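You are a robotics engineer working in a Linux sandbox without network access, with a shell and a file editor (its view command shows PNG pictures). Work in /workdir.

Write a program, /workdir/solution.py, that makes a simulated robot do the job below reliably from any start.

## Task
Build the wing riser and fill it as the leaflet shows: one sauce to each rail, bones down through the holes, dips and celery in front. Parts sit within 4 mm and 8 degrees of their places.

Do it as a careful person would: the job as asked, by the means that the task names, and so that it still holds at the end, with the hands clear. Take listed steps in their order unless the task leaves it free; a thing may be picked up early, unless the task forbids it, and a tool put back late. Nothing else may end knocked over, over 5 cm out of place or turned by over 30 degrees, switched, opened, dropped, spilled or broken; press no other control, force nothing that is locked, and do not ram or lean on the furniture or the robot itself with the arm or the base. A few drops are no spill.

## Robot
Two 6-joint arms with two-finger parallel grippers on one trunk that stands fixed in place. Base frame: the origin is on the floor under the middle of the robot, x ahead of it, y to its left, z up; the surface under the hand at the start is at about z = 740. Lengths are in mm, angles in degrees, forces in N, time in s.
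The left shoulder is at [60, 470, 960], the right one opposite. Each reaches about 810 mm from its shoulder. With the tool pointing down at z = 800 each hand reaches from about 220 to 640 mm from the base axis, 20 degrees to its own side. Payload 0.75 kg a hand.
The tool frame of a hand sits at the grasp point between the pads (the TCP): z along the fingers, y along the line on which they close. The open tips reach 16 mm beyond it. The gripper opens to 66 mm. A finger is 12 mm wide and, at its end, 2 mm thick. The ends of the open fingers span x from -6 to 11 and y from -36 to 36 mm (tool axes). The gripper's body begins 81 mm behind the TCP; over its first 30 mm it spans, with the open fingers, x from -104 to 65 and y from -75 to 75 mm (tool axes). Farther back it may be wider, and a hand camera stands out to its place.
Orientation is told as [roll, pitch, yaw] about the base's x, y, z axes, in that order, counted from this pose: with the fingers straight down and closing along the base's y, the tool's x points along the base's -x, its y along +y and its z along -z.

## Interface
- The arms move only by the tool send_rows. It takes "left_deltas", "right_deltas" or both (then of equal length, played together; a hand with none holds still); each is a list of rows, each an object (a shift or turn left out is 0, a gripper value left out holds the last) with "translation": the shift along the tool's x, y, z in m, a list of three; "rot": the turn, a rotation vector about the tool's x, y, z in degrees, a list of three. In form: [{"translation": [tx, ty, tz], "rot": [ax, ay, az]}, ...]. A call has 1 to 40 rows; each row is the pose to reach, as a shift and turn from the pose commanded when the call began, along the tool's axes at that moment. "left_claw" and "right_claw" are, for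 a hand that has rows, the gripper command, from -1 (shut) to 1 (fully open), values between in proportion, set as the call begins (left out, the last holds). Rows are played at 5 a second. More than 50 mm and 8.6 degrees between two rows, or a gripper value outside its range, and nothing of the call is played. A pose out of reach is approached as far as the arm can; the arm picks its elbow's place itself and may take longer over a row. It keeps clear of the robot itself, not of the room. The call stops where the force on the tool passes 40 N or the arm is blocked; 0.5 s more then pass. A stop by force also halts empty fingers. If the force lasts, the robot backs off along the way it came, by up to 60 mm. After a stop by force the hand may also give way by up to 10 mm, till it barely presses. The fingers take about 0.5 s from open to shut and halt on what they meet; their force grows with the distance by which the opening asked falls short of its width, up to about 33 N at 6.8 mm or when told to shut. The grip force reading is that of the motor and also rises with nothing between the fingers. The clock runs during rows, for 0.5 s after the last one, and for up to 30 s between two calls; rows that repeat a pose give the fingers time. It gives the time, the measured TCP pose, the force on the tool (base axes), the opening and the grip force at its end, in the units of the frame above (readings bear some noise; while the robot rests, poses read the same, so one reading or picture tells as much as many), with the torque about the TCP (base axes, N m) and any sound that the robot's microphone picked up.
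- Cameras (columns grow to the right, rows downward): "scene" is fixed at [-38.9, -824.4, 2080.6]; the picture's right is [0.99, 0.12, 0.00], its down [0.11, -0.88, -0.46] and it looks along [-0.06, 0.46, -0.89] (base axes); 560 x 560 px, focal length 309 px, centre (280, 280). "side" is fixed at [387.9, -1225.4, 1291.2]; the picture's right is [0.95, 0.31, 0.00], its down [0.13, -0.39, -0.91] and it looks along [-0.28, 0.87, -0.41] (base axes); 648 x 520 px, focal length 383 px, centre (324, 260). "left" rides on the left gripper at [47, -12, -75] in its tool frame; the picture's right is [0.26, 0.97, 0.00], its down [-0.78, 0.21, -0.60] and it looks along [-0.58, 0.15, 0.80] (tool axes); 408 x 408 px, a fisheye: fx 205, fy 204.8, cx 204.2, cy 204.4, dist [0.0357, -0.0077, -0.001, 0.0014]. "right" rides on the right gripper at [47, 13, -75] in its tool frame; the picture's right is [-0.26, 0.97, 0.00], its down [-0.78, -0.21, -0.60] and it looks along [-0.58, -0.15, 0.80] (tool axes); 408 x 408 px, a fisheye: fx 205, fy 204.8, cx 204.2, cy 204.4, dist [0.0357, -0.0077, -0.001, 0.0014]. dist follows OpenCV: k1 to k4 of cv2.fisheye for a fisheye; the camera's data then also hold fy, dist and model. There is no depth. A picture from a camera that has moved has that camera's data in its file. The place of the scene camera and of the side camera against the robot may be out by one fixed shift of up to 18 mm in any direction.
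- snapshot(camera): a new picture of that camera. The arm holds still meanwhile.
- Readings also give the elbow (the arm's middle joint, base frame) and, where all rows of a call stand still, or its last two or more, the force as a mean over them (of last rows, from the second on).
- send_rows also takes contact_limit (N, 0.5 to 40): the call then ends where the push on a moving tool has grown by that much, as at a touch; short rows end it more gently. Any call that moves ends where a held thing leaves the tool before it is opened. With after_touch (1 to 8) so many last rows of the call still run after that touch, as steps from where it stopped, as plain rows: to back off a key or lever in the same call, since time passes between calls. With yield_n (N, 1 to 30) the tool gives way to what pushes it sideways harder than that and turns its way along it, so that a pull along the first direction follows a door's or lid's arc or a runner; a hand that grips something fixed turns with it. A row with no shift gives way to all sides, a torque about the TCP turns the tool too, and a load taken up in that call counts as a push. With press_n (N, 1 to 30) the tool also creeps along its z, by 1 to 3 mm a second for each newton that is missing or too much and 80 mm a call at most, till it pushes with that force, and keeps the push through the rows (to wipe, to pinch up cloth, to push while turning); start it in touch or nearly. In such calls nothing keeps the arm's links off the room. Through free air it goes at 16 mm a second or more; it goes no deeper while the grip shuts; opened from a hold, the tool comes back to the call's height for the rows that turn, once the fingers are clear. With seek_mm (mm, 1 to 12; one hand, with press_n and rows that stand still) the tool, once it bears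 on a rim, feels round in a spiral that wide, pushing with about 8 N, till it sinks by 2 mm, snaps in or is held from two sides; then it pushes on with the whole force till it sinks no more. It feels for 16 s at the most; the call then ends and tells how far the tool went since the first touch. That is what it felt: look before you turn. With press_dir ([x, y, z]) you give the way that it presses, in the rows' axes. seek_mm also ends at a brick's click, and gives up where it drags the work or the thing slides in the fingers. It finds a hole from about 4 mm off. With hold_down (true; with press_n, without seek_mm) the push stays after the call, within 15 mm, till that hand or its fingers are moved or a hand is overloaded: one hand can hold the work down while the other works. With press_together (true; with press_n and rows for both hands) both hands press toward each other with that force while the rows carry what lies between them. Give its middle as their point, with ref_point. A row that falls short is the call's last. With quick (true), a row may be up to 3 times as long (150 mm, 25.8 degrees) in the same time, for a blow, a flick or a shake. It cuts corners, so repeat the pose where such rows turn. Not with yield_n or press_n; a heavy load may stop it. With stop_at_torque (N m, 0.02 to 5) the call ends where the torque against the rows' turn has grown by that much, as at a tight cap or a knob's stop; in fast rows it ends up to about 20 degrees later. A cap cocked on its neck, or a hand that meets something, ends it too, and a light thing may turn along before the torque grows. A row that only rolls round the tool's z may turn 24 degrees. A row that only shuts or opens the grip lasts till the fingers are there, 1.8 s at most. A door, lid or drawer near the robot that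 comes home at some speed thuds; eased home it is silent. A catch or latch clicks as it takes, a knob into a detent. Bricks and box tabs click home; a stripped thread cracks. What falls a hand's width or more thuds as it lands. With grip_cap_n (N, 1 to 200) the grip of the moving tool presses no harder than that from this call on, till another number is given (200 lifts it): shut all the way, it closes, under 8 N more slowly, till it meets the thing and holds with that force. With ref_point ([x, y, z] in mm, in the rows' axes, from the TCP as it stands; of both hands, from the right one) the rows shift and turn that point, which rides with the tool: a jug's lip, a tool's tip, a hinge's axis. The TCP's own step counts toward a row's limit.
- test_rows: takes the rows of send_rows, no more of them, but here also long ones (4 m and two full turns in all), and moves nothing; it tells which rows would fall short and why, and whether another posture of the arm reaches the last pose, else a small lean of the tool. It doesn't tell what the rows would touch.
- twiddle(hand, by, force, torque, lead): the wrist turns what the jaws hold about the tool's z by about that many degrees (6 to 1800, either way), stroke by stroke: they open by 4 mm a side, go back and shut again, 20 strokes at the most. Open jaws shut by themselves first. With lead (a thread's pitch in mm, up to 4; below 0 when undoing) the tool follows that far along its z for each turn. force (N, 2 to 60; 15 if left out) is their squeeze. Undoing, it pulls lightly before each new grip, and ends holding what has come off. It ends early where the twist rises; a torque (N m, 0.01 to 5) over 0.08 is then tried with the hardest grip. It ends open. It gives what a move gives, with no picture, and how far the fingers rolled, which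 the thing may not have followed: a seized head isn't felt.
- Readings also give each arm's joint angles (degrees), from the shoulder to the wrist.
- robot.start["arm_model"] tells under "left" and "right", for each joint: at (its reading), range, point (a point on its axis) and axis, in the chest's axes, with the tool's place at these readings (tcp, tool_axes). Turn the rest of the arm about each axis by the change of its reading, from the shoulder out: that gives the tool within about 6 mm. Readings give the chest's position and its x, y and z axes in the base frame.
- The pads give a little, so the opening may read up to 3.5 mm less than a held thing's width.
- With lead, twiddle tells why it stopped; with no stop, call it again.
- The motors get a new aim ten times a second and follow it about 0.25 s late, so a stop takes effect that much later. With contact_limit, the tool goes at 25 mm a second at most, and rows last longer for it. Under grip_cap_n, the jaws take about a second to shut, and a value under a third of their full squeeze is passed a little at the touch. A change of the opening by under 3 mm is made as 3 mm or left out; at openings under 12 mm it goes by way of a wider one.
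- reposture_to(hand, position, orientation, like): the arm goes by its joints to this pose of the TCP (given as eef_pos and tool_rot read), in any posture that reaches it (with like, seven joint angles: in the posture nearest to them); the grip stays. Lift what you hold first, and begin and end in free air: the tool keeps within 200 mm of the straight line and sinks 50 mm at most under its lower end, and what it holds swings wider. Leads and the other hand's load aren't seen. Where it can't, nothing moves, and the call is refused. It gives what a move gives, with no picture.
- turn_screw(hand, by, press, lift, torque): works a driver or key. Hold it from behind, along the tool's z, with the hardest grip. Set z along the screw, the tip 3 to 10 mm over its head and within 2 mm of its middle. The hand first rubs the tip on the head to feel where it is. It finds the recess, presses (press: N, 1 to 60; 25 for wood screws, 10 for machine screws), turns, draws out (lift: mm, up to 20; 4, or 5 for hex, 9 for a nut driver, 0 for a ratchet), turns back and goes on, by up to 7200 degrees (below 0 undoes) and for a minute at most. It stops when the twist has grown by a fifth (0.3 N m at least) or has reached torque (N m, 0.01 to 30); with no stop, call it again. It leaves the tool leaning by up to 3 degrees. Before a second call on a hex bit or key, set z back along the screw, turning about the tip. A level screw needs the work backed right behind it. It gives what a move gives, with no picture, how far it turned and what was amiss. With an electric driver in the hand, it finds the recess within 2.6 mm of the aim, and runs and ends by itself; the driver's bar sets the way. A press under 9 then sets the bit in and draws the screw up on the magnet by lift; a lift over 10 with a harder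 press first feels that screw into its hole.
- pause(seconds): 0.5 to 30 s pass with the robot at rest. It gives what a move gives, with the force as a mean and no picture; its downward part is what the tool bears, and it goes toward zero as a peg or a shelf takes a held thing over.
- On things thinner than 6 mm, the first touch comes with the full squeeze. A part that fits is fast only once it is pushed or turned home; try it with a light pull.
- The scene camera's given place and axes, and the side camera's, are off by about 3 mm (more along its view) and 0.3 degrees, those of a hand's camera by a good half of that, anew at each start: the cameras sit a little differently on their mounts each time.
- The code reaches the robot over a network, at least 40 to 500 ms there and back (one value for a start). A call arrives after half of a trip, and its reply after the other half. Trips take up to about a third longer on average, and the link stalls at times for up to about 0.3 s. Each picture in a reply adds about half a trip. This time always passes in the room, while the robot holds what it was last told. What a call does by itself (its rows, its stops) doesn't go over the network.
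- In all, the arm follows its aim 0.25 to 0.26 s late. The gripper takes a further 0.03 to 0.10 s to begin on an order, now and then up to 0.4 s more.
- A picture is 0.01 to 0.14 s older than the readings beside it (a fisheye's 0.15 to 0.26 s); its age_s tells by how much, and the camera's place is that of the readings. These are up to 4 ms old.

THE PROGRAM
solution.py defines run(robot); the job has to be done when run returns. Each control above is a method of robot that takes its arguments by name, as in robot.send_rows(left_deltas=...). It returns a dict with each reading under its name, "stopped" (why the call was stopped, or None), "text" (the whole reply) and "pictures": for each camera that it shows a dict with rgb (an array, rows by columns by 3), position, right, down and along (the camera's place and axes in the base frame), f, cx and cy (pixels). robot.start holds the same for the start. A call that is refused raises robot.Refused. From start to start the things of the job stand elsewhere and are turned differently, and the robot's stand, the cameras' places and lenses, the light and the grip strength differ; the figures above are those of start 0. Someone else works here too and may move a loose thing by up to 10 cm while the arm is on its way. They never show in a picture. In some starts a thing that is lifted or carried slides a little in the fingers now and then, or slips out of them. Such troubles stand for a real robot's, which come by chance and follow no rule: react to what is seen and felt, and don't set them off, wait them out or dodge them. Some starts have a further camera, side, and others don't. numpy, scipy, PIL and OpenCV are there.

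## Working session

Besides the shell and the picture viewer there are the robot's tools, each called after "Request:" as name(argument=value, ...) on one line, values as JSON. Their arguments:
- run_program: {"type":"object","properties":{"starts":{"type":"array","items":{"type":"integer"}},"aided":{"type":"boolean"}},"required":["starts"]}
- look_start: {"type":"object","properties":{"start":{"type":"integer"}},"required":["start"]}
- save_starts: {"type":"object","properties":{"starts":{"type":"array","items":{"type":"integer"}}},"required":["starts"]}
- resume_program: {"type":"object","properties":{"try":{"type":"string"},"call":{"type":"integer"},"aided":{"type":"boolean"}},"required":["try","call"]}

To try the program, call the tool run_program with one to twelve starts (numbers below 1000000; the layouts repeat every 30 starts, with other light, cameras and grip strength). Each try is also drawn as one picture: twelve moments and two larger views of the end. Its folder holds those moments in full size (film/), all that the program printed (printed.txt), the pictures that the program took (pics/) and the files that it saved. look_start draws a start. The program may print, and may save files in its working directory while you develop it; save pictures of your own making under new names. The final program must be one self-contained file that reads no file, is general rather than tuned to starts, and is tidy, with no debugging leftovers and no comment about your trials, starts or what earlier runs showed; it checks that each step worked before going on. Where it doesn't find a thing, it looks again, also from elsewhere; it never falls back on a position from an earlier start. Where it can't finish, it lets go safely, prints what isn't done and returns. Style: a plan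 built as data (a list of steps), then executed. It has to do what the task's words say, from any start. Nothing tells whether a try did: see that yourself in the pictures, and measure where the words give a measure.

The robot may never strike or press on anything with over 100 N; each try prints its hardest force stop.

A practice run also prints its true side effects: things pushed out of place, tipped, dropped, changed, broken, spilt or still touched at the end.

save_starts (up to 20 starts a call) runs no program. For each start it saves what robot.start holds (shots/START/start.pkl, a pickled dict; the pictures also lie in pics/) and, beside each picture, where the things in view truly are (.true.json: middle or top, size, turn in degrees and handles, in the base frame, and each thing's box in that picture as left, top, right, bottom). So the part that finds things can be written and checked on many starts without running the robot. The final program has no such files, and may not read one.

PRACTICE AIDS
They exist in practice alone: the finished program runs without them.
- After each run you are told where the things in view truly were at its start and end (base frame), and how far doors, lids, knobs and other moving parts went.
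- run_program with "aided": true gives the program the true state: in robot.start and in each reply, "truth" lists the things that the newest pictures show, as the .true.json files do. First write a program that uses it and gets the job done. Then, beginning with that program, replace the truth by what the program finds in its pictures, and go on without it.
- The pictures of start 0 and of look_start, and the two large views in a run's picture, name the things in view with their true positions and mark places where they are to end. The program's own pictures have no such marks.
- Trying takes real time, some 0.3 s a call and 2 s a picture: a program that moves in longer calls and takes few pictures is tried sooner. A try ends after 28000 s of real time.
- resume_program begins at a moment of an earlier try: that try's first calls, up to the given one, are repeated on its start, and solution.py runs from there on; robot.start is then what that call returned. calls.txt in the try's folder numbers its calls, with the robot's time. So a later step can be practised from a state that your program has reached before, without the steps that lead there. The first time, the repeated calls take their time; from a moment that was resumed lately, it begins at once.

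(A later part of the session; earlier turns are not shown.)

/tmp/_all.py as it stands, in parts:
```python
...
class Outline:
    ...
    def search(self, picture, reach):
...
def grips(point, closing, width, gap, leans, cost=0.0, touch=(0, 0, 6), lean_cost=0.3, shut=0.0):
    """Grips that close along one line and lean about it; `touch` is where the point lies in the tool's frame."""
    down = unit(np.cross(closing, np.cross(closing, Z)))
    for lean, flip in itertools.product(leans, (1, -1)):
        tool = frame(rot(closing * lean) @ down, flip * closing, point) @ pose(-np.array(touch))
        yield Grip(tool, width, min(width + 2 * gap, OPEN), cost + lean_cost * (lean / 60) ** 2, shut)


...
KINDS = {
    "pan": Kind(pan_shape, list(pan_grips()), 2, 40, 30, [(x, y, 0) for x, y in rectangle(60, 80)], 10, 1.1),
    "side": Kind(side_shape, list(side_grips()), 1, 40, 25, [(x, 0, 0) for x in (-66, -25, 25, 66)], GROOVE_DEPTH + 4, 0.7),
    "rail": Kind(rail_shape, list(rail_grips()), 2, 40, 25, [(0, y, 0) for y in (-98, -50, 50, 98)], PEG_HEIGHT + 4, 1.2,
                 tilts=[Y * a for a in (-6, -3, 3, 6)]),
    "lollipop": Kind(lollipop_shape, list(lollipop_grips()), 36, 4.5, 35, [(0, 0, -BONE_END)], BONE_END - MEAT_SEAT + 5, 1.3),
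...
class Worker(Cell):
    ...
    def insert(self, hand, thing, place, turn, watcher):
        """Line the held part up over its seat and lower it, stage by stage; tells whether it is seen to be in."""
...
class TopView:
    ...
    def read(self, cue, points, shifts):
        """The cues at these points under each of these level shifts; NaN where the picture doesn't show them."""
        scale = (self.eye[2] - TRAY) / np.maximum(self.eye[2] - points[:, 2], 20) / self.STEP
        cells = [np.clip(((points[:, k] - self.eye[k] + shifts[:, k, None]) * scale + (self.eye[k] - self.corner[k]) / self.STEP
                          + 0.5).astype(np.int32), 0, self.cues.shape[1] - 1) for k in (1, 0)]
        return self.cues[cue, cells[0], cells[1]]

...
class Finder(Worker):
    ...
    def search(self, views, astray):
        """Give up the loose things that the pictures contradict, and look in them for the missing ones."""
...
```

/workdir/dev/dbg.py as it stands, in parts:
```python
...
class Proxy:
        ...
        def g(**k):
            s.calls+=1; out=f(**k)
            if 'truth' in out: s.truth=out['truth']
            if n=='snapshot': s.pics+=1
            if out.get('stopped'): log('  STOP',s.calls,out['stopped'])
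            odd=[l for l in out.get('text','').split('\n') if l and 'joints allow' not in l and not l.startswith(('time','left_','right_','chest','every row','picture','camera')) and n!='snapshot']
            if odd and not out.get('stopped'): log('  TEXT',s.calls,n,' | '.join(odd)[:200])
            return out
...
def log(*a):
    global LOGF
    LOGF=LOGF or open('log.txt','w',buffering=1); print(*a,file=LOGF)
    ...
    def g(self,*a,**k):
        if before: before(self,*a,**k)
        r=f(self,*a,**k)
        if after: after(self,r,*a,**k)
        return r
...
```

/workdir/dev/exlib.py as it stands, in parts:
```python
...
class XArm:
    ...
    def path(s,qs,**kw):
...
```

```bash
cd /workdir && cat src/f_planner.py
```

```text
# ---------------------------------------------------------------- reach and clearance

BACK_OFF = 45.0
REST = np.array([0, -5, 95, 0, 70, 0.0])
MEETING_PLACES = np.array([(x, y, z) for x in (380, 440) for y in (0, -70, 70) for z in (930, 1000)], float)


def pressure(value, easy, limit, slack=0.0):
    """0 up to the easy value, rising to 1 at the limit, infinite beyond it and its slack."""
    share = (value - easy) / (limit - easy)
    return np.where(share <= 1 + slack, np.maximum(share, 0) ** 2, np.inf)


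def strain(world, hand, tools, slack=0.0):
    """How hard the arm finds these tool poses."""
    true = solve(hand, inverse(world.stand(hand)) @ tools)
    q = true - world.errors[hand][OFFSET]
    least = np.minimum(q, true)
    return sum(pressure(*bound, slack) for bound in [
        (q[..., 1], 60, 68.5), (least[..., 2], 45, 25), (q[..., 2], 140, 160), (least[..., 4], 28, 10), (q[..., 4], 105, 120),
        (np.abs(q[..., 3]), 120, 165), (np.abs(q[..., 5]), 140, 165)])


class Scene:
    """What a hand has to keep clear of: bodies, the counter, and the leaflet behind them."""

    def __init__(self, bodies, back=np.inf, floor=TABLE):
        self.bodies = [(shape, inverse(where), apply(where, shape.middle)) for shape, where in bodies]
        self.back, self.floor = back, floor

    def clearance(self, points, enough=20.0):
        least = min(enough, points[:, 2].min() - self.floor, (self.back + 0.2 * (points[:, 2] - TABLE) - points[:, 0]).min())
        low, high = points.min(0), points.max(0)
        for shape, back, middle in self.bodies:
            if np.linalg.norm(middle - np.clip(middle, low, high)) < shape.radius + least:
                local = apply(back, points)
                room = max(least, 0)
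                near = local[((local > shape.low - room) & (local < shape.high + room)).all(1)]
                if len(near):
                    least = min(least, shape.distance(near).min())
        return least

    def crowding(self, tools, opening, slack):
        """The cost of having the hand at all of these poses; its body needs more room than its fingers."""
        points = hand_points(opening)
        body = points[:, 2] < -35
        fingers = pressure(self.clearance(np.vstack([apply(tool, points[~body]) for tool in tools]), 5), 5, 0.5, 3 * slack)
        if np.isinf(fingers):
            return np.inf
        return fingers + 2 * pressure(self.clearance(np.vstack([apply(tool, points[body]) for tool in tools]), 14), 14, 4, slack)


def backed(tool, by=BACK_OFF):
    return tool @ pose(-Z * by)


class Site:
    """The ways for a hand to hold a part at one pose, and to rise from there with it.

    Reach is judged for all ways at once, clearance only for those that come into question.
    A grip that the hand has already is given some slack; one like those that have missed costs more.
    """

    def __init__(self, world, hand, thing, where, rise, scene, tilts=(), held=False):
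        self.hand, self.rise, self.slack = hand, rise, 0.2 * held
        self.grips = [held_grip(thing)] if held else KINDS[thing.kind].grips
        leaning = [(shifted(turned(turn, tilt, thing.shape.middle), Z * 2 * share * KINDS[thing.kind].drop), share)
                   for turn in symmetries(thing.kind) for tilt in (0 * Z, *tilts) for share in [np.abs(tilt).max() / np.max([1, *np.ravel(tilts)])]]
        self.turns, extra = map(np.array, zip(*leaning))
        self.tools = where @ self.turns[:, None] @ np.array([grip.pose for grip in self.grips])
        self.costs = np.maximum.reduce([strain(world, hand, tools, self.slack) for tools in
                                        (self.tools, pose(Z * rise) @ self.tools, backed(self.tools))]) + 2 * extra[:, None]
        self.costs[(self.tools[..., 2, :3] @ BODY_OUTLINE.T).min(-1) + self.tools[..., 2, 3] < scene.floor + 4] = np.inf
        for missed in thing.misses:
            self.costs += 3 * np.exp(-np.square((self.tools - where @ missed)[..., :3, 2:] * [4, 0.04]).sum((-2, -1)))
        self.checked = np.zeros(self.costs.shape, bool)
        self.scene, self.own = scene, Scene([(thing.shape, np.eye(4))], floor=-np.inf)

    def settle(self, g):
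        """Check the most promising way for grip g; tells whether it had been checked already."""
        turn = self.costs[:, g].argmin()
        if self.checked[turn, g]:
            return True
        self.checked[turn, g] = True
        tool, grip = self.tools[turn, g], self.grips[g]
        opening, steps = grip.opening, (0, BACK_OFF / 2, BACK_OFF)
        if not self.slack and self.own.clearance(np.vstack([apply(backed(grip.pose, by), hand_points(opening)) for by in steps]), 5) < 0.5:
            self.costs[:, g] = np.inf
        else:
            self.costs[turn, g] += (self.scene.crowding([backed(tool, by) for by in steps] + [shifted(tool, Z * self.rise)], opening, self.slack)
                                    + pressure(self.scene.clearance(apply(tool, hand_points(grip.width)), 3), 3, 0.5, 4 * self.slack))
        return False

    def cost(self, g):
        while np.isfinite(self.costs[:, g].min()) and not self.settle(g):
            pass
        return self.costs[:, g].min() + self.grips[g].cost

    def turn(self, g):
        """The turn of the part, of those that leave it the same, that suits grip g best."""
        return self.turns[self.costs[:, g].argmin()]

    def grip(self, g):
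        return self.grips[g]._replace(pose=self.turn(g) @ self.grips[g].pose)

    def totals(self):
        return self.costs.min(0) + [grip.cost / 2 for grip in self.grips]


class Hold(Site):
    """The one way in which a hand has a part already."""

    def __init__(self, thing):
        self.hand, self.grips, self.turns = thing.parent, [held_grip(thing)], np.eye(4)[None]
        self.costs, self.checked = np.zeros((1, 1)), np.ones((1, 1), bool)


class Midair(Site):
    """All the ways in which a hand could have a part, wherever it is."""

    def __init__(self, hand, thing):
        self.hand, self.grips = hand, KINDS[thing.kind].grips
        self.costs, self.checked = np.zeros((1, len(self.grips))), np.ones((1, len(self.grips)), bool)


def choose_grip(*sites):
    """The cost and the index of the best grip that serves all these sites."""
    while True:
        totals = sum(site.totals() for site in sites)
        g = totals.argmin()
        if np.isinf(totals[g]) or all(site.settle(g) for site in sites):
            return totals[g], g


# ---------------------------------------------------------------- passing a part from hand to hand

def meeting(world, thing, tools, scene):
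    """The cost and the part's pose at which both hands, given in the part's frame, meet most easily."""
    left, right = tools["left"], tools["right"]
    across, middle = unit(right[:3, 2] - left[:3, 2]), (left[:3, 3] + right[:3, 3]) / 2
    level = frame(across, [0.3, 0.5, 0.8])[:3, [0, 2, 1]].T * [[1], [1], [-1]]
    turns = [rot(Z * yaw) @ rot(Y * pitch) @ level for yaw in (0, -20, 20) for pitch in range(0, 360, 15)]
    poses = np.array([pose(place - turn @ middle, turn) for place in MEETING_PLACES for turn in turns])
    costs = sum(np.maximum(strain(world, hand, poses @ tool), strain(world, hand, poses @ backed(tool)))
                + 0.2 * (poses @ tool)[:, 2, 2] for hand, tool in tools.items()) + (poses[:, 2, 3] - TABLE) / 1000
    for k in np.argsort(costs)[:12]:
        points = [apply(poses[k] @ t, hand_points(OPEN)) for tool in tools.values() for t in (tool, backed(tool))]
        if np.isfinite(costs[k]) and scene.clearance(np.vstack(points + [apply(poses[k], thing.shape.cloud)]), 25) >= 25:
            return costs[k], poses[k]
    return np.inf, None


def mutual_crowding(first, first_open, second, second_open):
    """The cost of two hands coming to and leaving their grips on the same part."""
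    between = inverse(first) @ second
    points = np.vstack([apply(backed(between, by), hand_points(second_open)) for by in (0, 15, 30)]
                       + [apply(pose(Z * by) @ between, hand_points(second_open)) for by in (15, 30)])
    return float(pressure(hand_shape(round(first_open)).distance(points).min(), 14, 5))


def bodies_meet(between):
    """A quick look at which of these poses of one hand, in the other's frame, bring their bodies too near."""
    points = BODY_OUTLINE @ between[:, :3, :3].transpose(0, 2, 1) + between[:, None, :3, 3]
    return np.any([((points > np.array(low) - 4) & (points < np.array(high) + 4)).all(2).any(1) for low, high in HAND_BOXES], 0)


def choose_handover(world, thing, source, target, scene):
    """The cost, the index of the giver's grip, the taker's grip, and where the part changes hands."""
    turns = symmetries(thing.kind)[::3 if KINDS[thing.kind].turns > 2 else 1]
    giving, taking = (np.array([grip.pose for grip in site.grips]) for site in (source, target))
    taking = turns[:, None] @ taking
    facing = np.einsum("gi,khi->gkh", giving[:, :3, 2], taking[..., :3, 2])
    apart = np.linalg.norm(giving[:, None, None, :3, 3] - taking[..., :3, 3], axis=-1)
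    own = [site.totals() + [grip.cost / 2 for grip in site.grips] for site in (source, target)]
    pairs = 0.5 * pressure(facing, -0.7, 0.2) + 2 * pressure(apart, 55, 0)
    hopes = own[0][:, None, None] + own[1] + pairs
    best = np.inf, 0, None, None
    for batch in np.array_split(np.argsort(hopes.ravel())[:min(np.isfinite(hopes).sum(), 40000)], 200):
        batch = np.array(np.unravel_index(batch, hopes.shape))
        for g, k, h in batch.T[~bodies_meet(np.linalg.inv(giving[batch[0]]) @ taking[batch[1], batch[2]])]:
            if hopes[g, k, h] > best[0] - 0.4:
                return best
            cost = pairs[g, k, h] + source.cost(g)
            cost += target.cost(h) if cost < best[0] else np.inf
            if cost < best[0]:
                cost += mutual_crowding(giving[g], source.grips[g].opening, taking[k, h], target.grips[h].opening)
            if cost < best[0]:
                extra, where = meeting(world, thing, {source.hand: giving[g], target.hand: taking[k, h]}, scene)
                if cost + max(extra, 0) < best[0]:
                    best = cost + max(extra, 0), g, target.grips[h]._replace(pose=taking[k, h]), where
    return best


# ---------------------------------------------------------------- routes

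def route_clearance(world, hand, route, scene):
    """By how much a route through these joint readings lacks the clearance that it should have."""
    load, points = world.held(hand), hand_points(world.widths[hand])
    if load:
        points = np.vstack([points, apply(load.local, load.shape.cloud)])
    line = [route[0]]
    for q in route[1:]:
        line += list(np.linspace(line[-1], q, int(np.abs(q - line[-1]) @ LEVERS / 30) + 2)[1:])
    tools = [world.tool(hand, q) for q in line]
    if load and load.kind == "cup":
        tilts = [angle((tool @ load.local)[:3, 2], Z) for tool in tools]
        if max(tilts) > max(tilts[0], tilts[-1]) + 10:
            return np.inf

    def room(k):
        return scene.clearance(np.vstack([apply(tools[k], points), apply(world.forearm(hand, line[k]), FOREARM_SHAPE.cloud)]), 20)

    wanted = np.minimum.reduce([np.full(len(line), 20.0)] + [
        room(k) - 2 + 0.12 * np.array([np.linalg.norm(tool[:3, 3] - tools[k][:3, 3]) for tool in tools]) for k in (0, -1)])
    lack = 0.0
    for k in range(1, len(line) - 1):
        lack = max(lack, wanted[k] - room(k))
        if lack > 12:
            break
    return lack


def joint_routes(start, goal):
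    up = np.array([0, -1.0, 0, 0, 0, 0])
    yield [start, goal]
    for a, b in [(4, 4), (0, 8), (8, 0), (8, 8), (14, 14), (4, 22), (22, 4), (22, 22), (32, 32)]:
        yield [start, start + a * up, goal + b * up, goal]
    for a in (0, 8, 20):
        yield [start, start + a * up, np.r_[goal[:3], start[3:]] + a * up, goal + a * up, goal]
        yield [start, start + a * up, np.r_[start[:3], goal[3:]] + a * up, goal + a * up, goal]
        yield [start, start + a * up, *[np.r_[q[0], REST[1:3], q[3:]] for q in (start, goal)], goal + a * up, goal]
    for aside in np.random.default_rng(0).standard_normal((60, 2, 6)) * [12, 10, 12, 8, 8, 8] + [-6, -14, 6, 0, 0, 0]:
        yield [start, *np.clip([start, goal] + aside, COMMAND_LOW + 5, COMMAND_HIGH - 5), goal]


def level_routes(world, hand, start, goal):
    """Routes along which the tool turns about the vertical, either way round, and otherwise as little as it can."""
    first, last = [backed(world.tool(hand, q), HAND) for q in (start, goal)]
    yaw = wrap(bearing(last[:3, 1]) - bearing(first[:3, 1]))
    for turn, rise, inward in itertools.product((yaw, yaw - 360 * np.sign(yaw)), (15, 40, 70, 110, 150), (0, 70, 140)):
        end = turned(last, -Z * turn, last[:3, 3])
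        middle = [shifted(blend(first, end, share), Z * rise - X * inward * np.sin(share * np.pi)) for share in np.linspace(0, 1, 13)]
        wrists = [turned(wrist, Z * turn * k / 12, wrist[:3, 3]) for k, wrist in enumerate(middle)]
        route = np.array([start] + [world.readings_for(hand, backed(wrist, -HAND)) for wrist in wrists] + [goal])
        if np.all((route[1:] > COMMAND_LOW) & (route[1:] < COMMAND_HIGH)) and np.abs(np.diff(route, axis=0)).max() < 45:
            yield list(route)


def clear_routes(world, hand, goal, scene):
    """Routes to these joint readings that are clear, and then those that are nearly so."""
    load, start, nearly = world.held(hand), world.joints[hand], []
    level = level_routes(world, hand, start, goal) if load and load.kind == "cup" else ()
    for route in itertools.chain(level, joint_routes(start, goal)):
        lack = route_clearance(world, hand, route, scene)
        if lack <= 0:
            yield route[1:]
        elif lack < 8:
            nearly.append((lack, route[1:]))
    yield from (route for _, route in sorted(nearly, key=lambda entry: entry[0]))
```

```bash
cd /workdir && cat src/k_job.py
```

```text
# ---------------------------------------------------------------- the job

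Step = namedtuple("Step", "kind colour place")
Way = namedtuple("Way", "cost thing hand grip turn taking meeting_pose")
FOOD = ("lollipop", "cup", "celery")


class Missing(Trouble):
    """A part that a step needs has not been found."""


def build_plan(board):
    """The leaflet's steps, with each part's place on the board; of like places, the one hardest to reach comes first."""
    def hardest_first(places):
        return sorted(places, key=lambda place: -min(np.linalg.norm(apply(board, place) - shoulder(hand)) for hand in SIDE))

    rails = [np.array([RISER_X + (k - 1) * STEP_RUN, 0, top - GROOVE_DEPTH]) for k, top in enumerate(STEP_TOPS)]
    plan = [("pan", None, (RISER_X, 0, 0))]
    plan += [("side", None, (RISER_X, y, -GROOVE_DEPTH)) for y in (-GROOVE_Y, GROOVE_Y)]
    plan += [("rail", None, place) for place in rails]
    for colour, rail in zip(("yellow", "brown", "red"), rails[::-1]):
        holes = [rail + (0, k * HOLE_PITCH, RAIL_THICKNESS + MEAT_SEAT) for k in (0, 1, -1)]
        plan += [("lollipop", colour, place) for place in hardest_first(holes)]
    plan += [("cup", colour, (FRONT_X, k * POCKET_PITCH, -POCKET_DEPTH)) for k, colour in ((1, "pale"), (0, "red"), (-1, "green"))]
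    plan += [("celery", None, (FRONT_X, y, -POCKET_DEPTH)) for y in (CELERY_Y, -CELERY_Y)]
    return [Step(kind, colour, pose(place)) for kind, colour, place in plan]


class Job(Finder):
    """Chooses a part, a hand and a grip for each step, and carries it out."""

    def __init__(self, robot):
        super().__init__(robot)
        self.todo = build_plan(pose())

    def placed(self, kind):
        return [thing for thing in self.world.things if thing.kind == kind and thing.step]

    def carriers(self, step):
        if step.kind == "rail":
            return self.placed("side")
        if step.kind == "lollipop":
            return [rail for rail in self.placed("rail") if abs(rail.step.place[0, 3] - step.place[0, 3]) < 1]
        return [self.board]

    def seat(self, step):
        """Where a step's part belongs, going by where the parts that carry it have been seen."""
        place = step.place
        if step.kind == "rail":
            right, left = [apply(side.local @ inverse(side.step.place), place[:3, 3] + Y * side.step.place[1, 3])
                           for side in sorted(self.carriers(step), key=lambda side: side.step.place[1, 3])]
            place = frame(Z, left - right, (left + right) / 2)
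        if step.kind == "lollipop":
            rail = self.carriers(step)[0]
            holes = apply(rail.local, [(0, k * HOLE_PITCH, RAIL_THICKNESS + MEAT_SEAT) for k in (-1, 0, 1)])
            place = pose(min(holes, key=lambda hole: np.linalg.norm(hole - place[:3, 3])))
        return self.world.where(self.board) @ place

    def in_place(self, thing, step):
        sideways, height, tilt = miss(thing, self.world.where(thing), self.seat(step))
        return thing.parent not in SIDE and sideways < 4 and abs(height) < 3.5 and tilt < (20 if thing.kind in ("lollipop", "celery") else 7)

    # ------------------------------------------------------------ choosing

    def candidates(self, step):
        """The parts worth planning for: one begun with, the nearest rail, the piece of meat that suits the place's distance."""
        world = self.world
        free = [t for t in world.things if (t.kind, t.colour) == step[:2] and not t.step]
        if not free:
            raise Missing(f"no {step.kind} is found")
        begun = [thing for thing in free if thing.origin is not None or self.in_place(thing, step)]
        if begun:
            return [max(begun, key=lambda thing: (thing.parent in SIDE, self.in_place(thing, step)))]
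        if step.kind == "rail":
            return [min(free, key=lambda thing: world.where(thing)[0, 3])]
        if step.kind == "lollipop":
            def far(where):
                return np.linalg.norm(where[:3, 3] - shoulder("right"))
            rank = sum(far(self.seat(other)) < far(self.seat(step)) - 1 for other in self.todo if other[:2] == step[:2])
            return [sorted(free, key=lambda thing: far(world.where(thing)))[min(rank, len(free) - 1)]]
        return free

    def best_way(self, thing, seat, where=None, changes=1):
        """How a part gets to a seat from where it is, or from another pose, changing hands so many times at most."""
        world, kind, scene = self.world, KINDS[thing.kind], self.scene_about(thing)
        changes *= thing.kind != "cup"
        held = thing.parent if thing.parent in SIDE and where is None else None
        sources = [Hold(thing)] if held else [
            Site(world, hand, thing, world.where(thing) if where is None else where, lift_of(thing), scene) for hand in SIDE]
        targets = {hand: Site(world, hand, thing, shifted(seat, Z * kind.drop), kind.entry - kind.drop, scene, kind.tilts, hand == held)
                   for hand in SIDE}
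        ways = []
        for source in sources:
            cost, g = choose_grip(source, targets[source.hand])
            ways.append(Way(cost, thing, source.hand, source.grip(g), targets[source.hand].turn(g), None, None))
        for source in sources if changes and min(way.cost for way in ways) > 2 else ():
            cost, g, taking, meeting_pose = choose_handover(world, thing, source, targets[OTHER[source.hand]], scene)
            ways.append(Way(cost + 2, thing, source.hand, source.grip(g), None, taking, meeting_pose))
        for source in sources if changes > 1 and np.isinf(min(way.cost for way in ways)) else ():
            cost, g, taking, meeting_pose = choose_handover(world, thing, source, Midair(OTHER[source.hand], thing), scene)
            ways.append(Way(cost + choose_grip(targets[source.hand])[0], thing, source.hand, source.grip(g), None, taking, meeting_pose))
        return min(ways, key=lambda way: way.cost)

    def stations(self, thing):
        """Free places to set a part down on its way: where it or its like came from, or at the board's front."""
        def on_board(place):
            return Place(lambda: self.world.where(self.board) @ place, [self.board])

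        if thing.parent in SIDE:
            yield Place(thing.origin.copy, [])
        for step in self.todo if thing.kind == "cup" else ():
            if step.kind == "cup" and step.colour != thing.colour:
                yield on_board(step.place)
            if step.kind == "celery":
                yield from (on_board(shifted(step.place, (x, 0, POCKET_DEPTH))) for x in (0, -15, 15))
        for other in self.placed("cup" if thing.kind == "celery" else thing.kind):
            for yaw in (0, 45, 90, 135) if thing.kind == "celery" else (0,):
                if other.origin is not None:
                    yield Place((other.origin @ pose(turn=Z * yaw)).copy, [])

    def station(self, thing, seat):
        """The best place from which a part that can't go straight to its seat can be taken anew, if there is one."""
        best, least = None, np.inf
        for place in self.stations(thing):
            cost = self.best_way(thing, place.seat(), changes=0).cost
            if cost < least:
                cost += self.best_way(thing, seat, place.seat()).cost
            if cost < least:
                best, least = place, cost
            if least < (1 if thing.kind == "cup" else 4):
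                break
        return best

    # ------------------------------------------------------------ doing

    def bring(self, thing, place):
        """Carry a part to a place, planning anew from how it sits in the fingers."""
        for _ in range(6):
            way = self.best_way(thing, place.seat(), changes=2)
            if np.isinf(way.cost):
                break
            if thing.parent not in SIDE:
                self.pick_up(way.hand, thing, way.grip)
            elif way.taking:
                self.hand_over(way.hand, thing, way.taking, way.meeting_pose)
            else:
                return self.put_down(way.hand, thing, place, way.turn)
        raise Doubtful(f"no hand can bring the {thing} to its place", thing)

    def carry_out(self, step):
        place, things = Place(functools.partial(self.seat, step), self.carriers(step)), self.candidates(step)
        thing = things[0]
        if not self.in_place(thing, step):
            cost, thing = min((self.best_way(thing, place.seat()) for thing in things), key=lambda way: way.cost)[:2]
            station = self.station(thing, place.seat()) if np.isinf(cost) else None
            if station:
                self.bring(thing, station)
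            self.bring(thing, place)
            if not self.in_place(thing, step):
                raise Doubtful(f"the {thing} doesn't sit in its place", thing)
        self.world.attach(thing, self.board)
        thing.step = step

    def recover(self, trouble):
        """Bring the hands clear, see what they still hold, and find what has gone."""
        world, lost = self.world, trouble.thing if isinstance(trouble, Doubtful) else None
        seats = [self.seat(step) for step in self.todo[:1]]
        for hand in sorted(SIDE, key=lambda hand: bool(world.held(hand))):
            thing = world.held(hand)
            if thing and not world.grasps(hand):
                self.forget(thing, *seats)
                self.withdraw(hand, shifted(world.tool(hand), Z * 40))
            self.come_clear(hand)
        if lost and (lost is self.board or lost.step):
            self.find_board_again()
        elif lost in world.things and lost.parent not in SIDE:
            self.forget(lost, *seats)
        if isinstance(trouble, Missing):
            self.find_parts(self.free_hands(world.where(self.board)[:3, 3]), astray=True)
        elif self.missing and self.missing[-1].hunches:
            self.find_again(self.missing[-1])
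        for hand in SIDE:
            if world.held(hand):
                self.rest(OTHER[hand])
                watching = self.go_and_see(OTHER[hand], world.tool(hand)[:3, 3], 190, lambda ways: 3 * (ways @ world.tool(hand)[:3, 1]) ** 2)
                self.check_hold(hand, watcher=OTHER[hand] if watching else None)
                self.rest(OTHER[hand])

    def insist(self, action, *arguments):
        """Try an action, and after each trouble recover and try again."""
        trouble = None
        for _ in range(8):
            try:
                if trouble:
                    self.recover(trouble)
                return action(*arguments)
            except Trouble as error:
                if isinstance(error, Missing) and isinstance(trouble, Missing):
                    raise
                trouble = error
        raise trouble

    def inspect(self):
        """Look at the finished riser from both sides; what doesn't sit in its place goes back into the plan."""
        world, spot = self.world, apply(self.world.where(self.board), [0, 0, 40])
        parts = [thing for thing in world.things if thing.step]
        for thing in parts:
            thing.views = 1
            world.loosen(thing, shaken_by(thing, 0.7))
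        for hand in SIDE:
            for swing in (-50, 30):
                picture = self.survey(hand, spot, swing, 240)
                if picture:
                    self.view(hand, picture, spot)
            self.rest(hand)
        for thing in parts:
            if thing.kind in FOOD and not self.in_place(thing, thing.step):
                self.todo.append(thing.step)
                thing.step = None

    def take_stock(self):
        """Find the board, the parts and their trays, and lay the plan out for them."""
        world = self.world
        for hand in SIDE:
            self.rest(hand)
        self.find_board(SIDE)
        self.find_parts(SIDE)
        self.find_trays()
        self.back = max(apply(world.where(thing), thing.shape.cloud)[:, 0].max() for thing in world.things) + 45
        self.todo = build_plan(world.where(self.board))

    def work(self):
        self.insist(self.take_stock)
        for _ in range(2):
            while self.todo:
                self.insist(self.carry_out, self.todo[0])
                self.todo.pop(0)
            self.insist(self.inspect)
            if not self.todo:
                return

    def set_free(self, hand):
        """Put back what the hand holds, or else lower it till it is nearly down, and take the hand away."""
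        world, thing = self.world, self.world.held(hand)
        if thing:
            try:
                self.bring(thing, Place(thing.origin.copy, []))
            except Trouble:
                if thing.parent == hand:
                    room = self.scene(hand).clearance(apply(world.where(thing), thing.shape.cloud), 300)
                    self.glide(hand, shifted(world.tool(hand), -Z * room), pace=8, free=False)
                    self.let_go(hand, thing.grip)
                    world.attach(thing, None)
        self.come_clear(hand)
        self.rest(hand)


def run(robot):
    job = Job(robot)
    try:
        job.work()
    except Trouble as trouble:
        print(f"Stopped: {trouble}.")
    for hand in SIDE:
        try:
            job.set_free(hand)
        except Trouble as trouble:
            print(f"The {hand} hand stays where it is: {trouble}.")
    left = [" ".join(filter(None, (step.colour, step.kind))) for step in job.todo]
    print("Not done: " + ", ".join(left) + "." if left else "The wing riser is built and filled.")
```

```bash
cd /workdir && python3 - <<'E'
import glob,re,collections
for r in ('019','020','021','022'):
    C=collections.Counter()
    for f in glob.glob(f'runs/{r}_*/log.txt'):
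        cur=None; seq=[]
        L=open(f).read().split('\n')
        for l in L+['STEP 0 end']:
            m=re.search(r'STEP \d+ (\w+)',l)
            if m:
                if cur=='lollipop': C[' '.join(seq)]+=1
                cur=m.group(1); seq=[]
            if ' pick ' in l: seq.append(l.split(' pick ')[1][0]+('B' if 'w9.0' in l else 'M'))
            if ' over cost' in l:
                z=float(re.findall(r'-?\d+\.?\d*',l.split(' at ')[1])[2]); seq.append('>'+('B' if z<-25 else 'M'))
            if 'TROUBLE' in l: seq.append('!'+l.split('TROUBLE')[1][:22])
    print(r,C.most_common())
E
grep -n "MEAT\|BONE\|def lollipop_shape" -A0 src/b_shapes.py; sed -n '/def lollipop_shape/,/^def /p' src/b_shapes.py; sed -n '/def hand_shape/,/^FOREARM/p' src/b_shapes.py; grep -n "HAND_BOXES" -B1 -A6 src/b_shapes.py | head -60
```

```text
019 [('rM', 4), ('! no hand can bring the', 3), ('rM >M', 2), ("rM ! the right hand can't ", 2), ("! the right hand can't ", 2), ('rM >M ! the brown lollipop is', 1), ('rM ! the brown lollipop is', 1), ('! the right arm was sto', 1), ('! no hand can bring the ! the brown lollipop is', 1), ('', 1)]
020 []
021 [('rM', 23), ('rM >M', 11), ('! no hand can bring the', 6), ('rM >M ! the red lollipop does', 2), ('lM', 2), ('lM ! the left arm was stop', 1), ('', 1)]
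022 [('rM', 51), ('rB >M', 34), ('rB ! the fingers miss the ', 27), ('! no hand can bring the', 7), ('', 3), ('lB ! the fingers miss the ', 2), ('rB ! the right arm was sto', 2), ('rB ! the brown lollipop is', 1), ('lM ! the yellow lollipop d', 1), ('! the left arm was stop', 1), ('rB >M ! the red lollipop is n', 1), ('lB', 1), ('rM ! the yellow lollipop d', 1), ('rB ! the red lollipop is n', 1), ('rB ! the yellow lollipop i', 1), ('rB >M ! the yellow lollipop c', 1), ('rM >M', 1), ('rM ! the right arm was sto', 1), ('! the yellow lollipop i', 1), ('lM', 1), ('rM ! the yellow lollipop i', 1)]
113:MEAT_RADIUS, MEAT_SEAT, BONE_END = 17.3, 20.7, 64.3
--
171:def lollipop_shape(colour):
--
173:    s.lathe(np.zeros(3), [(5, -23), (10, -18.5), (13.5, -13.5), (16, -8), (MEAT_RADIUS, 0), (16.4, 6.5), (14, 11.5),
--
175:    s.lathe(np.zeros(3), [(0, -BONE_END), (4.3, -63.7), (5.3, -60), (5.1, -56), (4.2, -51), (4.3, -25)], "bone", around=16)
176:    s.solid((-MEAT_RADIUS, -MEAT_RADIUS, -22), (MEAT_RADIUS, MEAT_RADIUS, 20), BALL)
177:    s.solid((-4.6, -4.6, -BONE_END), (4.6, 4.6, -18), DRUM)
def lollipop_shape(colour):
    s = Shape(roughness=0.6)
    s.lathe(np.zeros(3), [(5, -23), (10, -18.5), (13.5, -13.5), (16, -8), (MEAT_RADIUS, 0), (16.4, 6.5), (14, 11.5),
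                          (9.5, 16.3), (4.5, 18.4), (0, 18.8)], colour)
    s.lathe(np.zeros(3), [(0, -BONE_END), (4.3, -63.7), (5.3, -60), (5.1, -56), (4.2, -51), (4.3, -25)], "bone", around=16)
    s.solid((-MEAT_RADIUS, -MEAT_RADIUS, -22), (MEAT_RADIUS, MEAT_RADIUS, 20), BALL)
    s.solid((-4.6, -4.6, -BONE_END), (4.6, 4.6, -18), DRUM)
    return s.done()


def cup_shape(colour):
def hand_shape(opening):
    s = Shape()
    for box in HAND_BOXES:
        s.solid(*box)
    for side, (near, far) in itertools.product((-1, 1), [(17, 5), (5, -10), (-10, -25), (-25, -38), (-38, -68)]):
        x0, x1, y0, y1 = finger_section((near + 2 * far) / 3)
        s.solid((x0, side * (y0 + opening / 2), far), (x1, side * (y1 + opening / 2), near))
    return s.done()


def forearm_shape():
    s = Shape()
    s.solid((-36, -36, -FOREARM), (36, 36, 0), DRUM)
    s.done().cloud = box_surface((-28, -28, -FOREARM), (28, 28, 0), 30)
    return s


FOREARM_SHAPE = forearm_shape()
223-                   (-53, -22, 26, 6, 27), (-81, -17, 19, 6, 27)])
224:HAND_BOXES = [((-27, -76, -102), (27, 76, -68)), ((25, -26, -98), (68, 26, -74)),
225-              ((-106, -23, -128), (-25, 23, -80)), ((-38, -38, -235), (38, 38, -102))]
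226-OPEN = 66.0
227-
228-
229-def finger_section(z):
230-    return [np.interp(-z, -FINGER[:, 0], column) for column in FINGER[:, 1:].T]
--
243-FINGER_POINTS = np.vstack([finger_surface(np.arange(17, -20, -4), 5), finger_surface(np.arange(-25, -70, -8), 11)])
244:BODY_OUTLINE = np.vstack([box_surface(*box, 60) for box in HAND_BOXES])
245:BODY_POINTS = np.vstack([box_surface(*box, step) for box, step in zip(HAND_BOXES, (11, 12, 12, 19))])
246-
247-
248-def hand_points(opening):
249-    finger = FINGER_POINTS + Y * opening / 2
250-    return np.vstack([finger, finger * [1, -1, 1], BODY_POINTS])
251-
--
255-    s = Shape()
256:    for box in HAND_BOXES:
257-        s.solid(*box)
258-    for side, (near, far) in itertools.product((-1, 1), [(17, 5), (5, -10), (-10, -25), (-25, -38), (-38, -68)]):
259-        x0, x1, y0, y1 = finger_section((near + 2 * far) / 3)
260-        s.solid((x0, side * (y0 + opening / 2), far), (x1, side * (y1 + opening / 2), near))
261-    return s.done()
262-
```

```bash
cd /workdir && cat dev/load.py dev/t12.py /tmp/why.py; ls runs/022_start102 runs/022_start102/film | head -40
```

```text
import glob,os,pickle,sys
_src=''.join(open(f).read() for f in sorted(glob.glob('/workdir/src/[a-z]_*.py')))
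open('/tmp/_all.py','w').write(_src)
exec(compile(_src,'/tmp/_all.py','exec'))
np.set_printoptions(precision=2,suppress=True,linewidth=170)
def save(im,f='/tmp/v.png'): cv2.imwrite(f,np.ascontiguousarray(im[...,::-1]))
def tile(ims,c):
    ims=list(ims)+[ims[0]*0]*(-len(ims)%c); return np.vstack([np.hstack(ims[i:i+c]) for i in range(0,len(ims),c)])
def read_tool(r,h): return pose(r[h+'_eef_pos'],Rotation.from_euler('xyz',r[h+'_tool_rot'],degrees=True).as_matrix()@FINGERS_DOWN)
def read_q(r,h): return solve(h,read_tool(r,h))
def cam_pose(p):
    U,_,V=np.linalg.svd(np.c_[p['right'],p['down'],p['along']]); return pose(p['position'],U@V)
def things(r):
    t=r['truth']; return t['things'] if isinstance(t,dict) else t
def overlay(pic,bodies,s=2,color=(0,255,0),im=None):
    if im is None:
        im=cv2.resize(pic.rgb,None,fx=s,fy=s,interpolation=cv2.INTER_CUBIC)
        c,_=cv2.findContours(cv2.resize(pic.clear,None,fx=s,fy=s).astype(np.uint8),cv2.RETR_LIST,cv2.CHAIN_APPROX_NONE); cv2.drawContours(im,c,-1,(0,120,255),1)
    for i,(sh,M) in enumerate(bodies):
        o=Outline(pic,sh,M,bodies[:i]+bodies[i+1:],np.eye(6)*.01)
        if o.count>=6:
            for u in o.pixels: cv2.circle(im,tuple(np.round(((u+.5)*s-.5)*16).astype(int).tolist()),10 if s>1.5 else 4,color,-1,cv2.LINE_AA,4)
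    return im
def new_world(st):
    return World({h:inverse(read_tool(st,h))@cam_pose(st['pictures'][h]) for h in SIDE},{h:read_q(st,h) for h in SIDE})
def greys(st): return {h:grey_point(st['pictures'][h]['rgb']) for h in SIDE}

def make_shape(k,c): return board_shape() if k=='board' else KINDS[k].shape(*([c] if c else []))
def restore(run,i=-1):
    S=pickle.load(open(sorted(glob.glob(f'/workdir/runs/{run}/states.pkl'))[-1],'rb'))[i]
    W=World(S['mounts'],S['joints']); W.errors=S['errors']; W.widths=S['widths']
    for k,c,p,l,st in S['things']: t=W.add(k,make_shape(k,c),c); t.local=l; t.step=Step(*st) if st else None
    for t,(k,c,p,l,st) in zip(W.things,S['things']): t.parent=W.things[p] if isinstance(p,int) else p
    for t,e in zip(W.things,S.get('extra',[])): t.views,t.grip,t.origin=e; t.grip=Grip(*(t.grip+(0,))[:5]) if isinstance(t.grip,tuple) else None
    W.covariance=S['cov']
    for t,st in zip(W.things,S.get('states',[])): t.states=st
    job=Job.__new__(Job); job.world=W; job.back=S['back']; job.floor=TABLE; job.fixtures=list(zip([s for k in FIXTURES for s,_ in FIXTURES[k]],S.get('fixtures',[]))); job.board=[t for t in W.things if t.kind=='board'][0]; job.missing=[]; job.front=S.get('front',300); job.todo=[Step(*s) for s in S['todo']]
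    for k,c,st,h,o in S.get('missing',[]): t=Thing(k,make_shape(k,c),st,c); t.hunches=h; t.origin=o; job.missing.append(t)
    for t,m in zip(W.things,S.get('misses',[])): t.misses=m
    for t,m in zip(W.things,S.get('found',[])): t.found=m
    return job

def _add(W,k,sh,c=None): t=W.create(k,sh,c); W.things.append(t); return t
World.add=_add
# planner feasibility over layouts
from lay import *
import time
def tag(w): return (w.hand[0].upper() if not w.taking else w.hand[0]+OTHER[w.hand][0])+'%.0f'%(w.cost-2*bool(w.taking)) if w.cost<99 else 'XX'
def fake(s):
    W=layout(s); job=Job.__new__(Job); job.world=W; job.board=[t for t in W.things if t.kind=='board'][0]; job.missing=[]; job.floor=TABLE; job.find_trays()
    job.back=45+max(apply(W.where(t),t.shape.cloud)[:,0].max() for t in W.things); job.front=min(apply(W.where(t),t.shape.cloud)[:,0].min() for t in W.things); job.todo=build_plan(W.where(job.board)); return job
def put(job,t,P):
    if t.origin is None: t.origin=job.world.where(t)
    t.parent=job.board; t.local=inverse(job.board.local)@P
if __name__=='__main__':
 lo=int(os.environ.get('FROM',0)); hi=int(os.environ.get('TO',20))
 for s in map(int,sys.argv[1:]):
    job=fake(s); W=job.world; t0=time.time(); line=[]
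    for i in range(hi):
        step=job.todo[0]; seat=job.seat(step); C=job.candidates(step); t=C[0]; pre=''
        if i>=lo:
            w=min((job.best_way(t,seat) for t in C),key=lambda w:w.cost); t=w.thing
            if np.isinf(w.cost):
                    try: p=job.station(t,seat); pre+='[%s %s%s]'%(tag(job.best_way(t,p.seat())),'P' if p.carriers else 'T',p.seat()[:2,3].round()); put(job,t,p.seat()); w=job.best_way(t,seat)
                    except AttributeError: pass
            line.append('%-3s'%(pre+tag(w)+('/%.0f'%(90-angle(w.grip.pose[:3,1],Z)))*(w.grip.width==37.3))+('~' if w.turn is not None and w.turn[2,2]<.9999 else '')+(' |' if i in(0,2,5,8,11,14,17) else ''))
        put(job,t,seat); t.step=step; job.todo.pop(0)
    print('%2d'%s,' '.join(line),'%.0fs'%(time.time()-t0),flush=True)
import sys; sys.path.insert(0,'/workdir/dev')
from load import *
job=restore(sys.argv[1],int(sys.argv[2])); W=job.world; step=job.todo[0]; seat=job.seat(step)
for t in job.candidates(step):
    P=W.where(t); print(t,t.parent,P[:3,3],'z',P[:3,2],'x',P[:3,0],'seat',seat[:3,3],'miss',np.round(miss(t,P,seat),1))
    kind=KINDS[t.kind]; scene=job.scene_about(t)
    for name,where,rise,tilts in (('src',P,lift_of(t),()),('dst',shifted(seat,Z*kind.drop),kind.entry-kind.drop,kind.tilts)):
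        for h in SIDE:
            s=Site(W,h,t,where,rise,scene,tilts); r=np.isfinite(s.costs.min(0)).sum(); c=np.array([s.cost(g) for g in range(len(s.grips))])
            print(' ',name,h,'reach',r,'clear',np.isfinite(c).sum(),'best %.1f'%c.min())
    near=sorted((float(o.shape.distance(apply(inverse(W.where(o))@P,t.shape.cloud)).min()),str(o)) for o in W.things if o is not t)[:4]
    print('  near',[(round(a,1),b) for a,b in near],[round(float(s.distance(apply(inverse(at)@P,t.shape.cloud)).min()),1) for s,at in job.fixtures[:2]])
    w=job.best_way(t,seat,changes=2); print('  way',w.cost,w.hand,bool(w.taking))
runs/022_start102:
calls.txt
dump.pkl
film
film.png
log.txt
pics
printed.txt
solution.py
states.pkl

runs/022_start102/film:
00_0s.png
01_48s.png
02_115s.png
03_183s.png
04_290s.png
05_446s.png
06_697s.png
07_862s.png
08_1067s.png
09_1325s.png
10_1636s.png
11_1941s.png
```

```bash
cd /workdir && for f in runs/021_*/log.txt; do awk '/STEP/{k=$0~/lollipop/} k&&/pick|over cost|took/{print}' $f | head -8; done | cut -c1-110 | head -40; grep -il broken runs/02[01]_*/printed.txt runs/02[01]_*/*.txt
```

```text
  c473 p169 t589 pick r cost 1.1 lean 20 at [-5.4 -1.   2.4]
    c484 p172 t604 took w30.8 f6.4 local [-0.  -0.6 -0.  -0.4 -0.  -5.1]
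  c514 p187 t638 pick r cost 2.6 lean 39 at [ -8.1   3.  -42. ]
    c525 p190 t655 took w7.8 f6.1 local [ 0.   0.2  0.  -0.3  0.  -0.8]
  #32 c527 p191 t657 over cost 2.2 at [ 3.5 -2.   4.5]
    c543 p195 t683 took w32.8 f5.0 local [ 0.   0.1  0.   1.1  0.  -0.7]
  c577 p211 t719 pick r cost 0.0 lean 30 at [-4.9  0.   3.5]
    c591 p214 t734 took w33.1 f4.7 local [ 0.   0.2  0.   0.3 -0.   1.1]
  c440 p176 t652 pick r cost 1.6 lean 11 at [-6.   0.  -0.6]
    c452 p179 t672 took w33.7 f2.2 local [ 0.  -0.  -0.   0.8  0.   0.6]
  c482 p194 t715 pick r cost 1.0 lean 16 at [-5.6 -1.   1.9]
    c493 p197 t735 took w32.3 f5.0 local [ 0.  -0.4 -0.  -0.8 -0.  -2.4]
  c523 p212 t778 pick r cost 0.0 lean 27 at [-5.2  0.   3. ]
    c534 p215 t796 took w33.1 f3.4 local [-0.  -0.6  0.  -1.2  0.  -2.5]
  c563 p230 t837 pick r cost 2.4 lean 27 at [ -9.3  -1.6 -40.4]
    c574 p233 t861 took w7.9 f5.9 local [-0.  -0.2  0.  -0.5 -0.  -0.2]
  c417 p184 t557 pick r cost 0.4 lean 17 at [-5.4 -1.   2.4]
    c432 p187 t577 took w33.1 f3.8 local [-0.  -0.1  0.  -1.1 -0.  -0.1]
  c481 p214 t638 pick r cost 0.0 lean 31 at [-4.9  0.   3.5]
    c492 p217 t654 took w33.1 f6.2 local [ 0.  -0.2  0.  -0.3  0.  -2.4]
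  c524 p232 t695 pick r cost 2.3 lean 27 at [ -9.3   1.6 -40.4]
    c535 p235 t714 took w7.9 f6.2 local [-0.  -0.5 -0.  -2.2  0.   0.1]
  #20 c537 p236 t716 over cost 2.2 at [3.5 0.  4.9]
    c553 p240 t746 took w32.8 f5.8 local [ 0.  -0.1  0.  -1.5  0.  -0.3]
  c409 p172 t507 pick r cost 2.4 lean 27 at [ -9.3   1.6 -40.4]
    c421 p175 t529 took w8.1 f4.3 local [ 0.   0.1 -0.  -0.6 -0.  -0.8]
  #17 c423 p176 t531 over cost 2.2 at [4.  0.  4.5]
    c438 p180 t557 took w33.2 f3.0 local [ 0.   0.2 -0.   0.4  0.   0.8]
  c475 p198 t598 pick r cost 1.1 lean 21 at [-5.4 -1.   2.4]
    c487 p201 t614 took w31.9 f3.6 local [ 0.  -0.4 -0.  -0.7 -0.  -3.9]
  c521 p218 t652 pick r cost 0.0 lean 28 at [-5.2  0.   3. ]
    c532 p221 t666 took w32.9 f3.3 local [-0.  -0.7  0.   0.4 -0.  -2.7]
```

```bash
cd /workdir/dev && cat > /tmp/nb.py <<'E'
import sys; sys.path.insert(0,'/workdir/dev')
import os
os.environ['FROM']='6'; os.environ['TO']='15'
src=open('/workdir/dev/t12.py').read().replace("if __name__=='__main__':","KINDS['lollipop'].grips[:]=[g for g in KINDS['lollipop'].grips if g.width>20]\nif __name__=='__main__':")
exec(src)
E
(timeout 500 python3 /tmp/nb.py 0 1 2 3 4 12 > /tmp/a.txt 2>&1 &  FROM=6 TO=15 timeout 500 python3 t12.py 0 1 2 3 4 12 > /tmp/b.txt 2>&1; wait); cat /tmp/a.txt /tmp/b.txt
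```

```text
 0 R1  rl2 R0  | R0  R0  rl2 | R0  R0  rl2 | 19s
 1 rl2 R1  R0  | rl2 R0  R0  | rl1 R0  R0  | 19s
 2 R0  rl2 rl2 | R0  R0  rl2 | R0  R0  rl2 | 24s
 3 R1  rl2 R0  | R0  rl2 R0  | R0  rl2 R0  | 20s
 4 R2  R1  R0  | rl3 rl2 R1  | rl2 rl2 rl1 | 39s
12 R0  rl4 rl2 | R0  rl2 rl2 | R0  rl2 rl2 | 38s
 0 R1  rl1 R0  | R0  R0  rl0 | R0  R0  rl0 | 6s
 1 rl0 R1  R0  | rl1 R0  R0  | rl0 R0  R0  | 5s
 2 R0  rl0 rl1 | R0  R0  rl0 | R0  R0  rl1 | 6s
 3 R1  rl0 R0  | R0  rl0 R0  | R0  rl0 R0  | 6s
 4 R2  R1  R0  | rl0 rl0 R1  | rl0 rl0 rl0 | 17s
12 R0  rl0 rl1 | R0  rl1 rl0 | R0  rl1 rl0 | 6s
```

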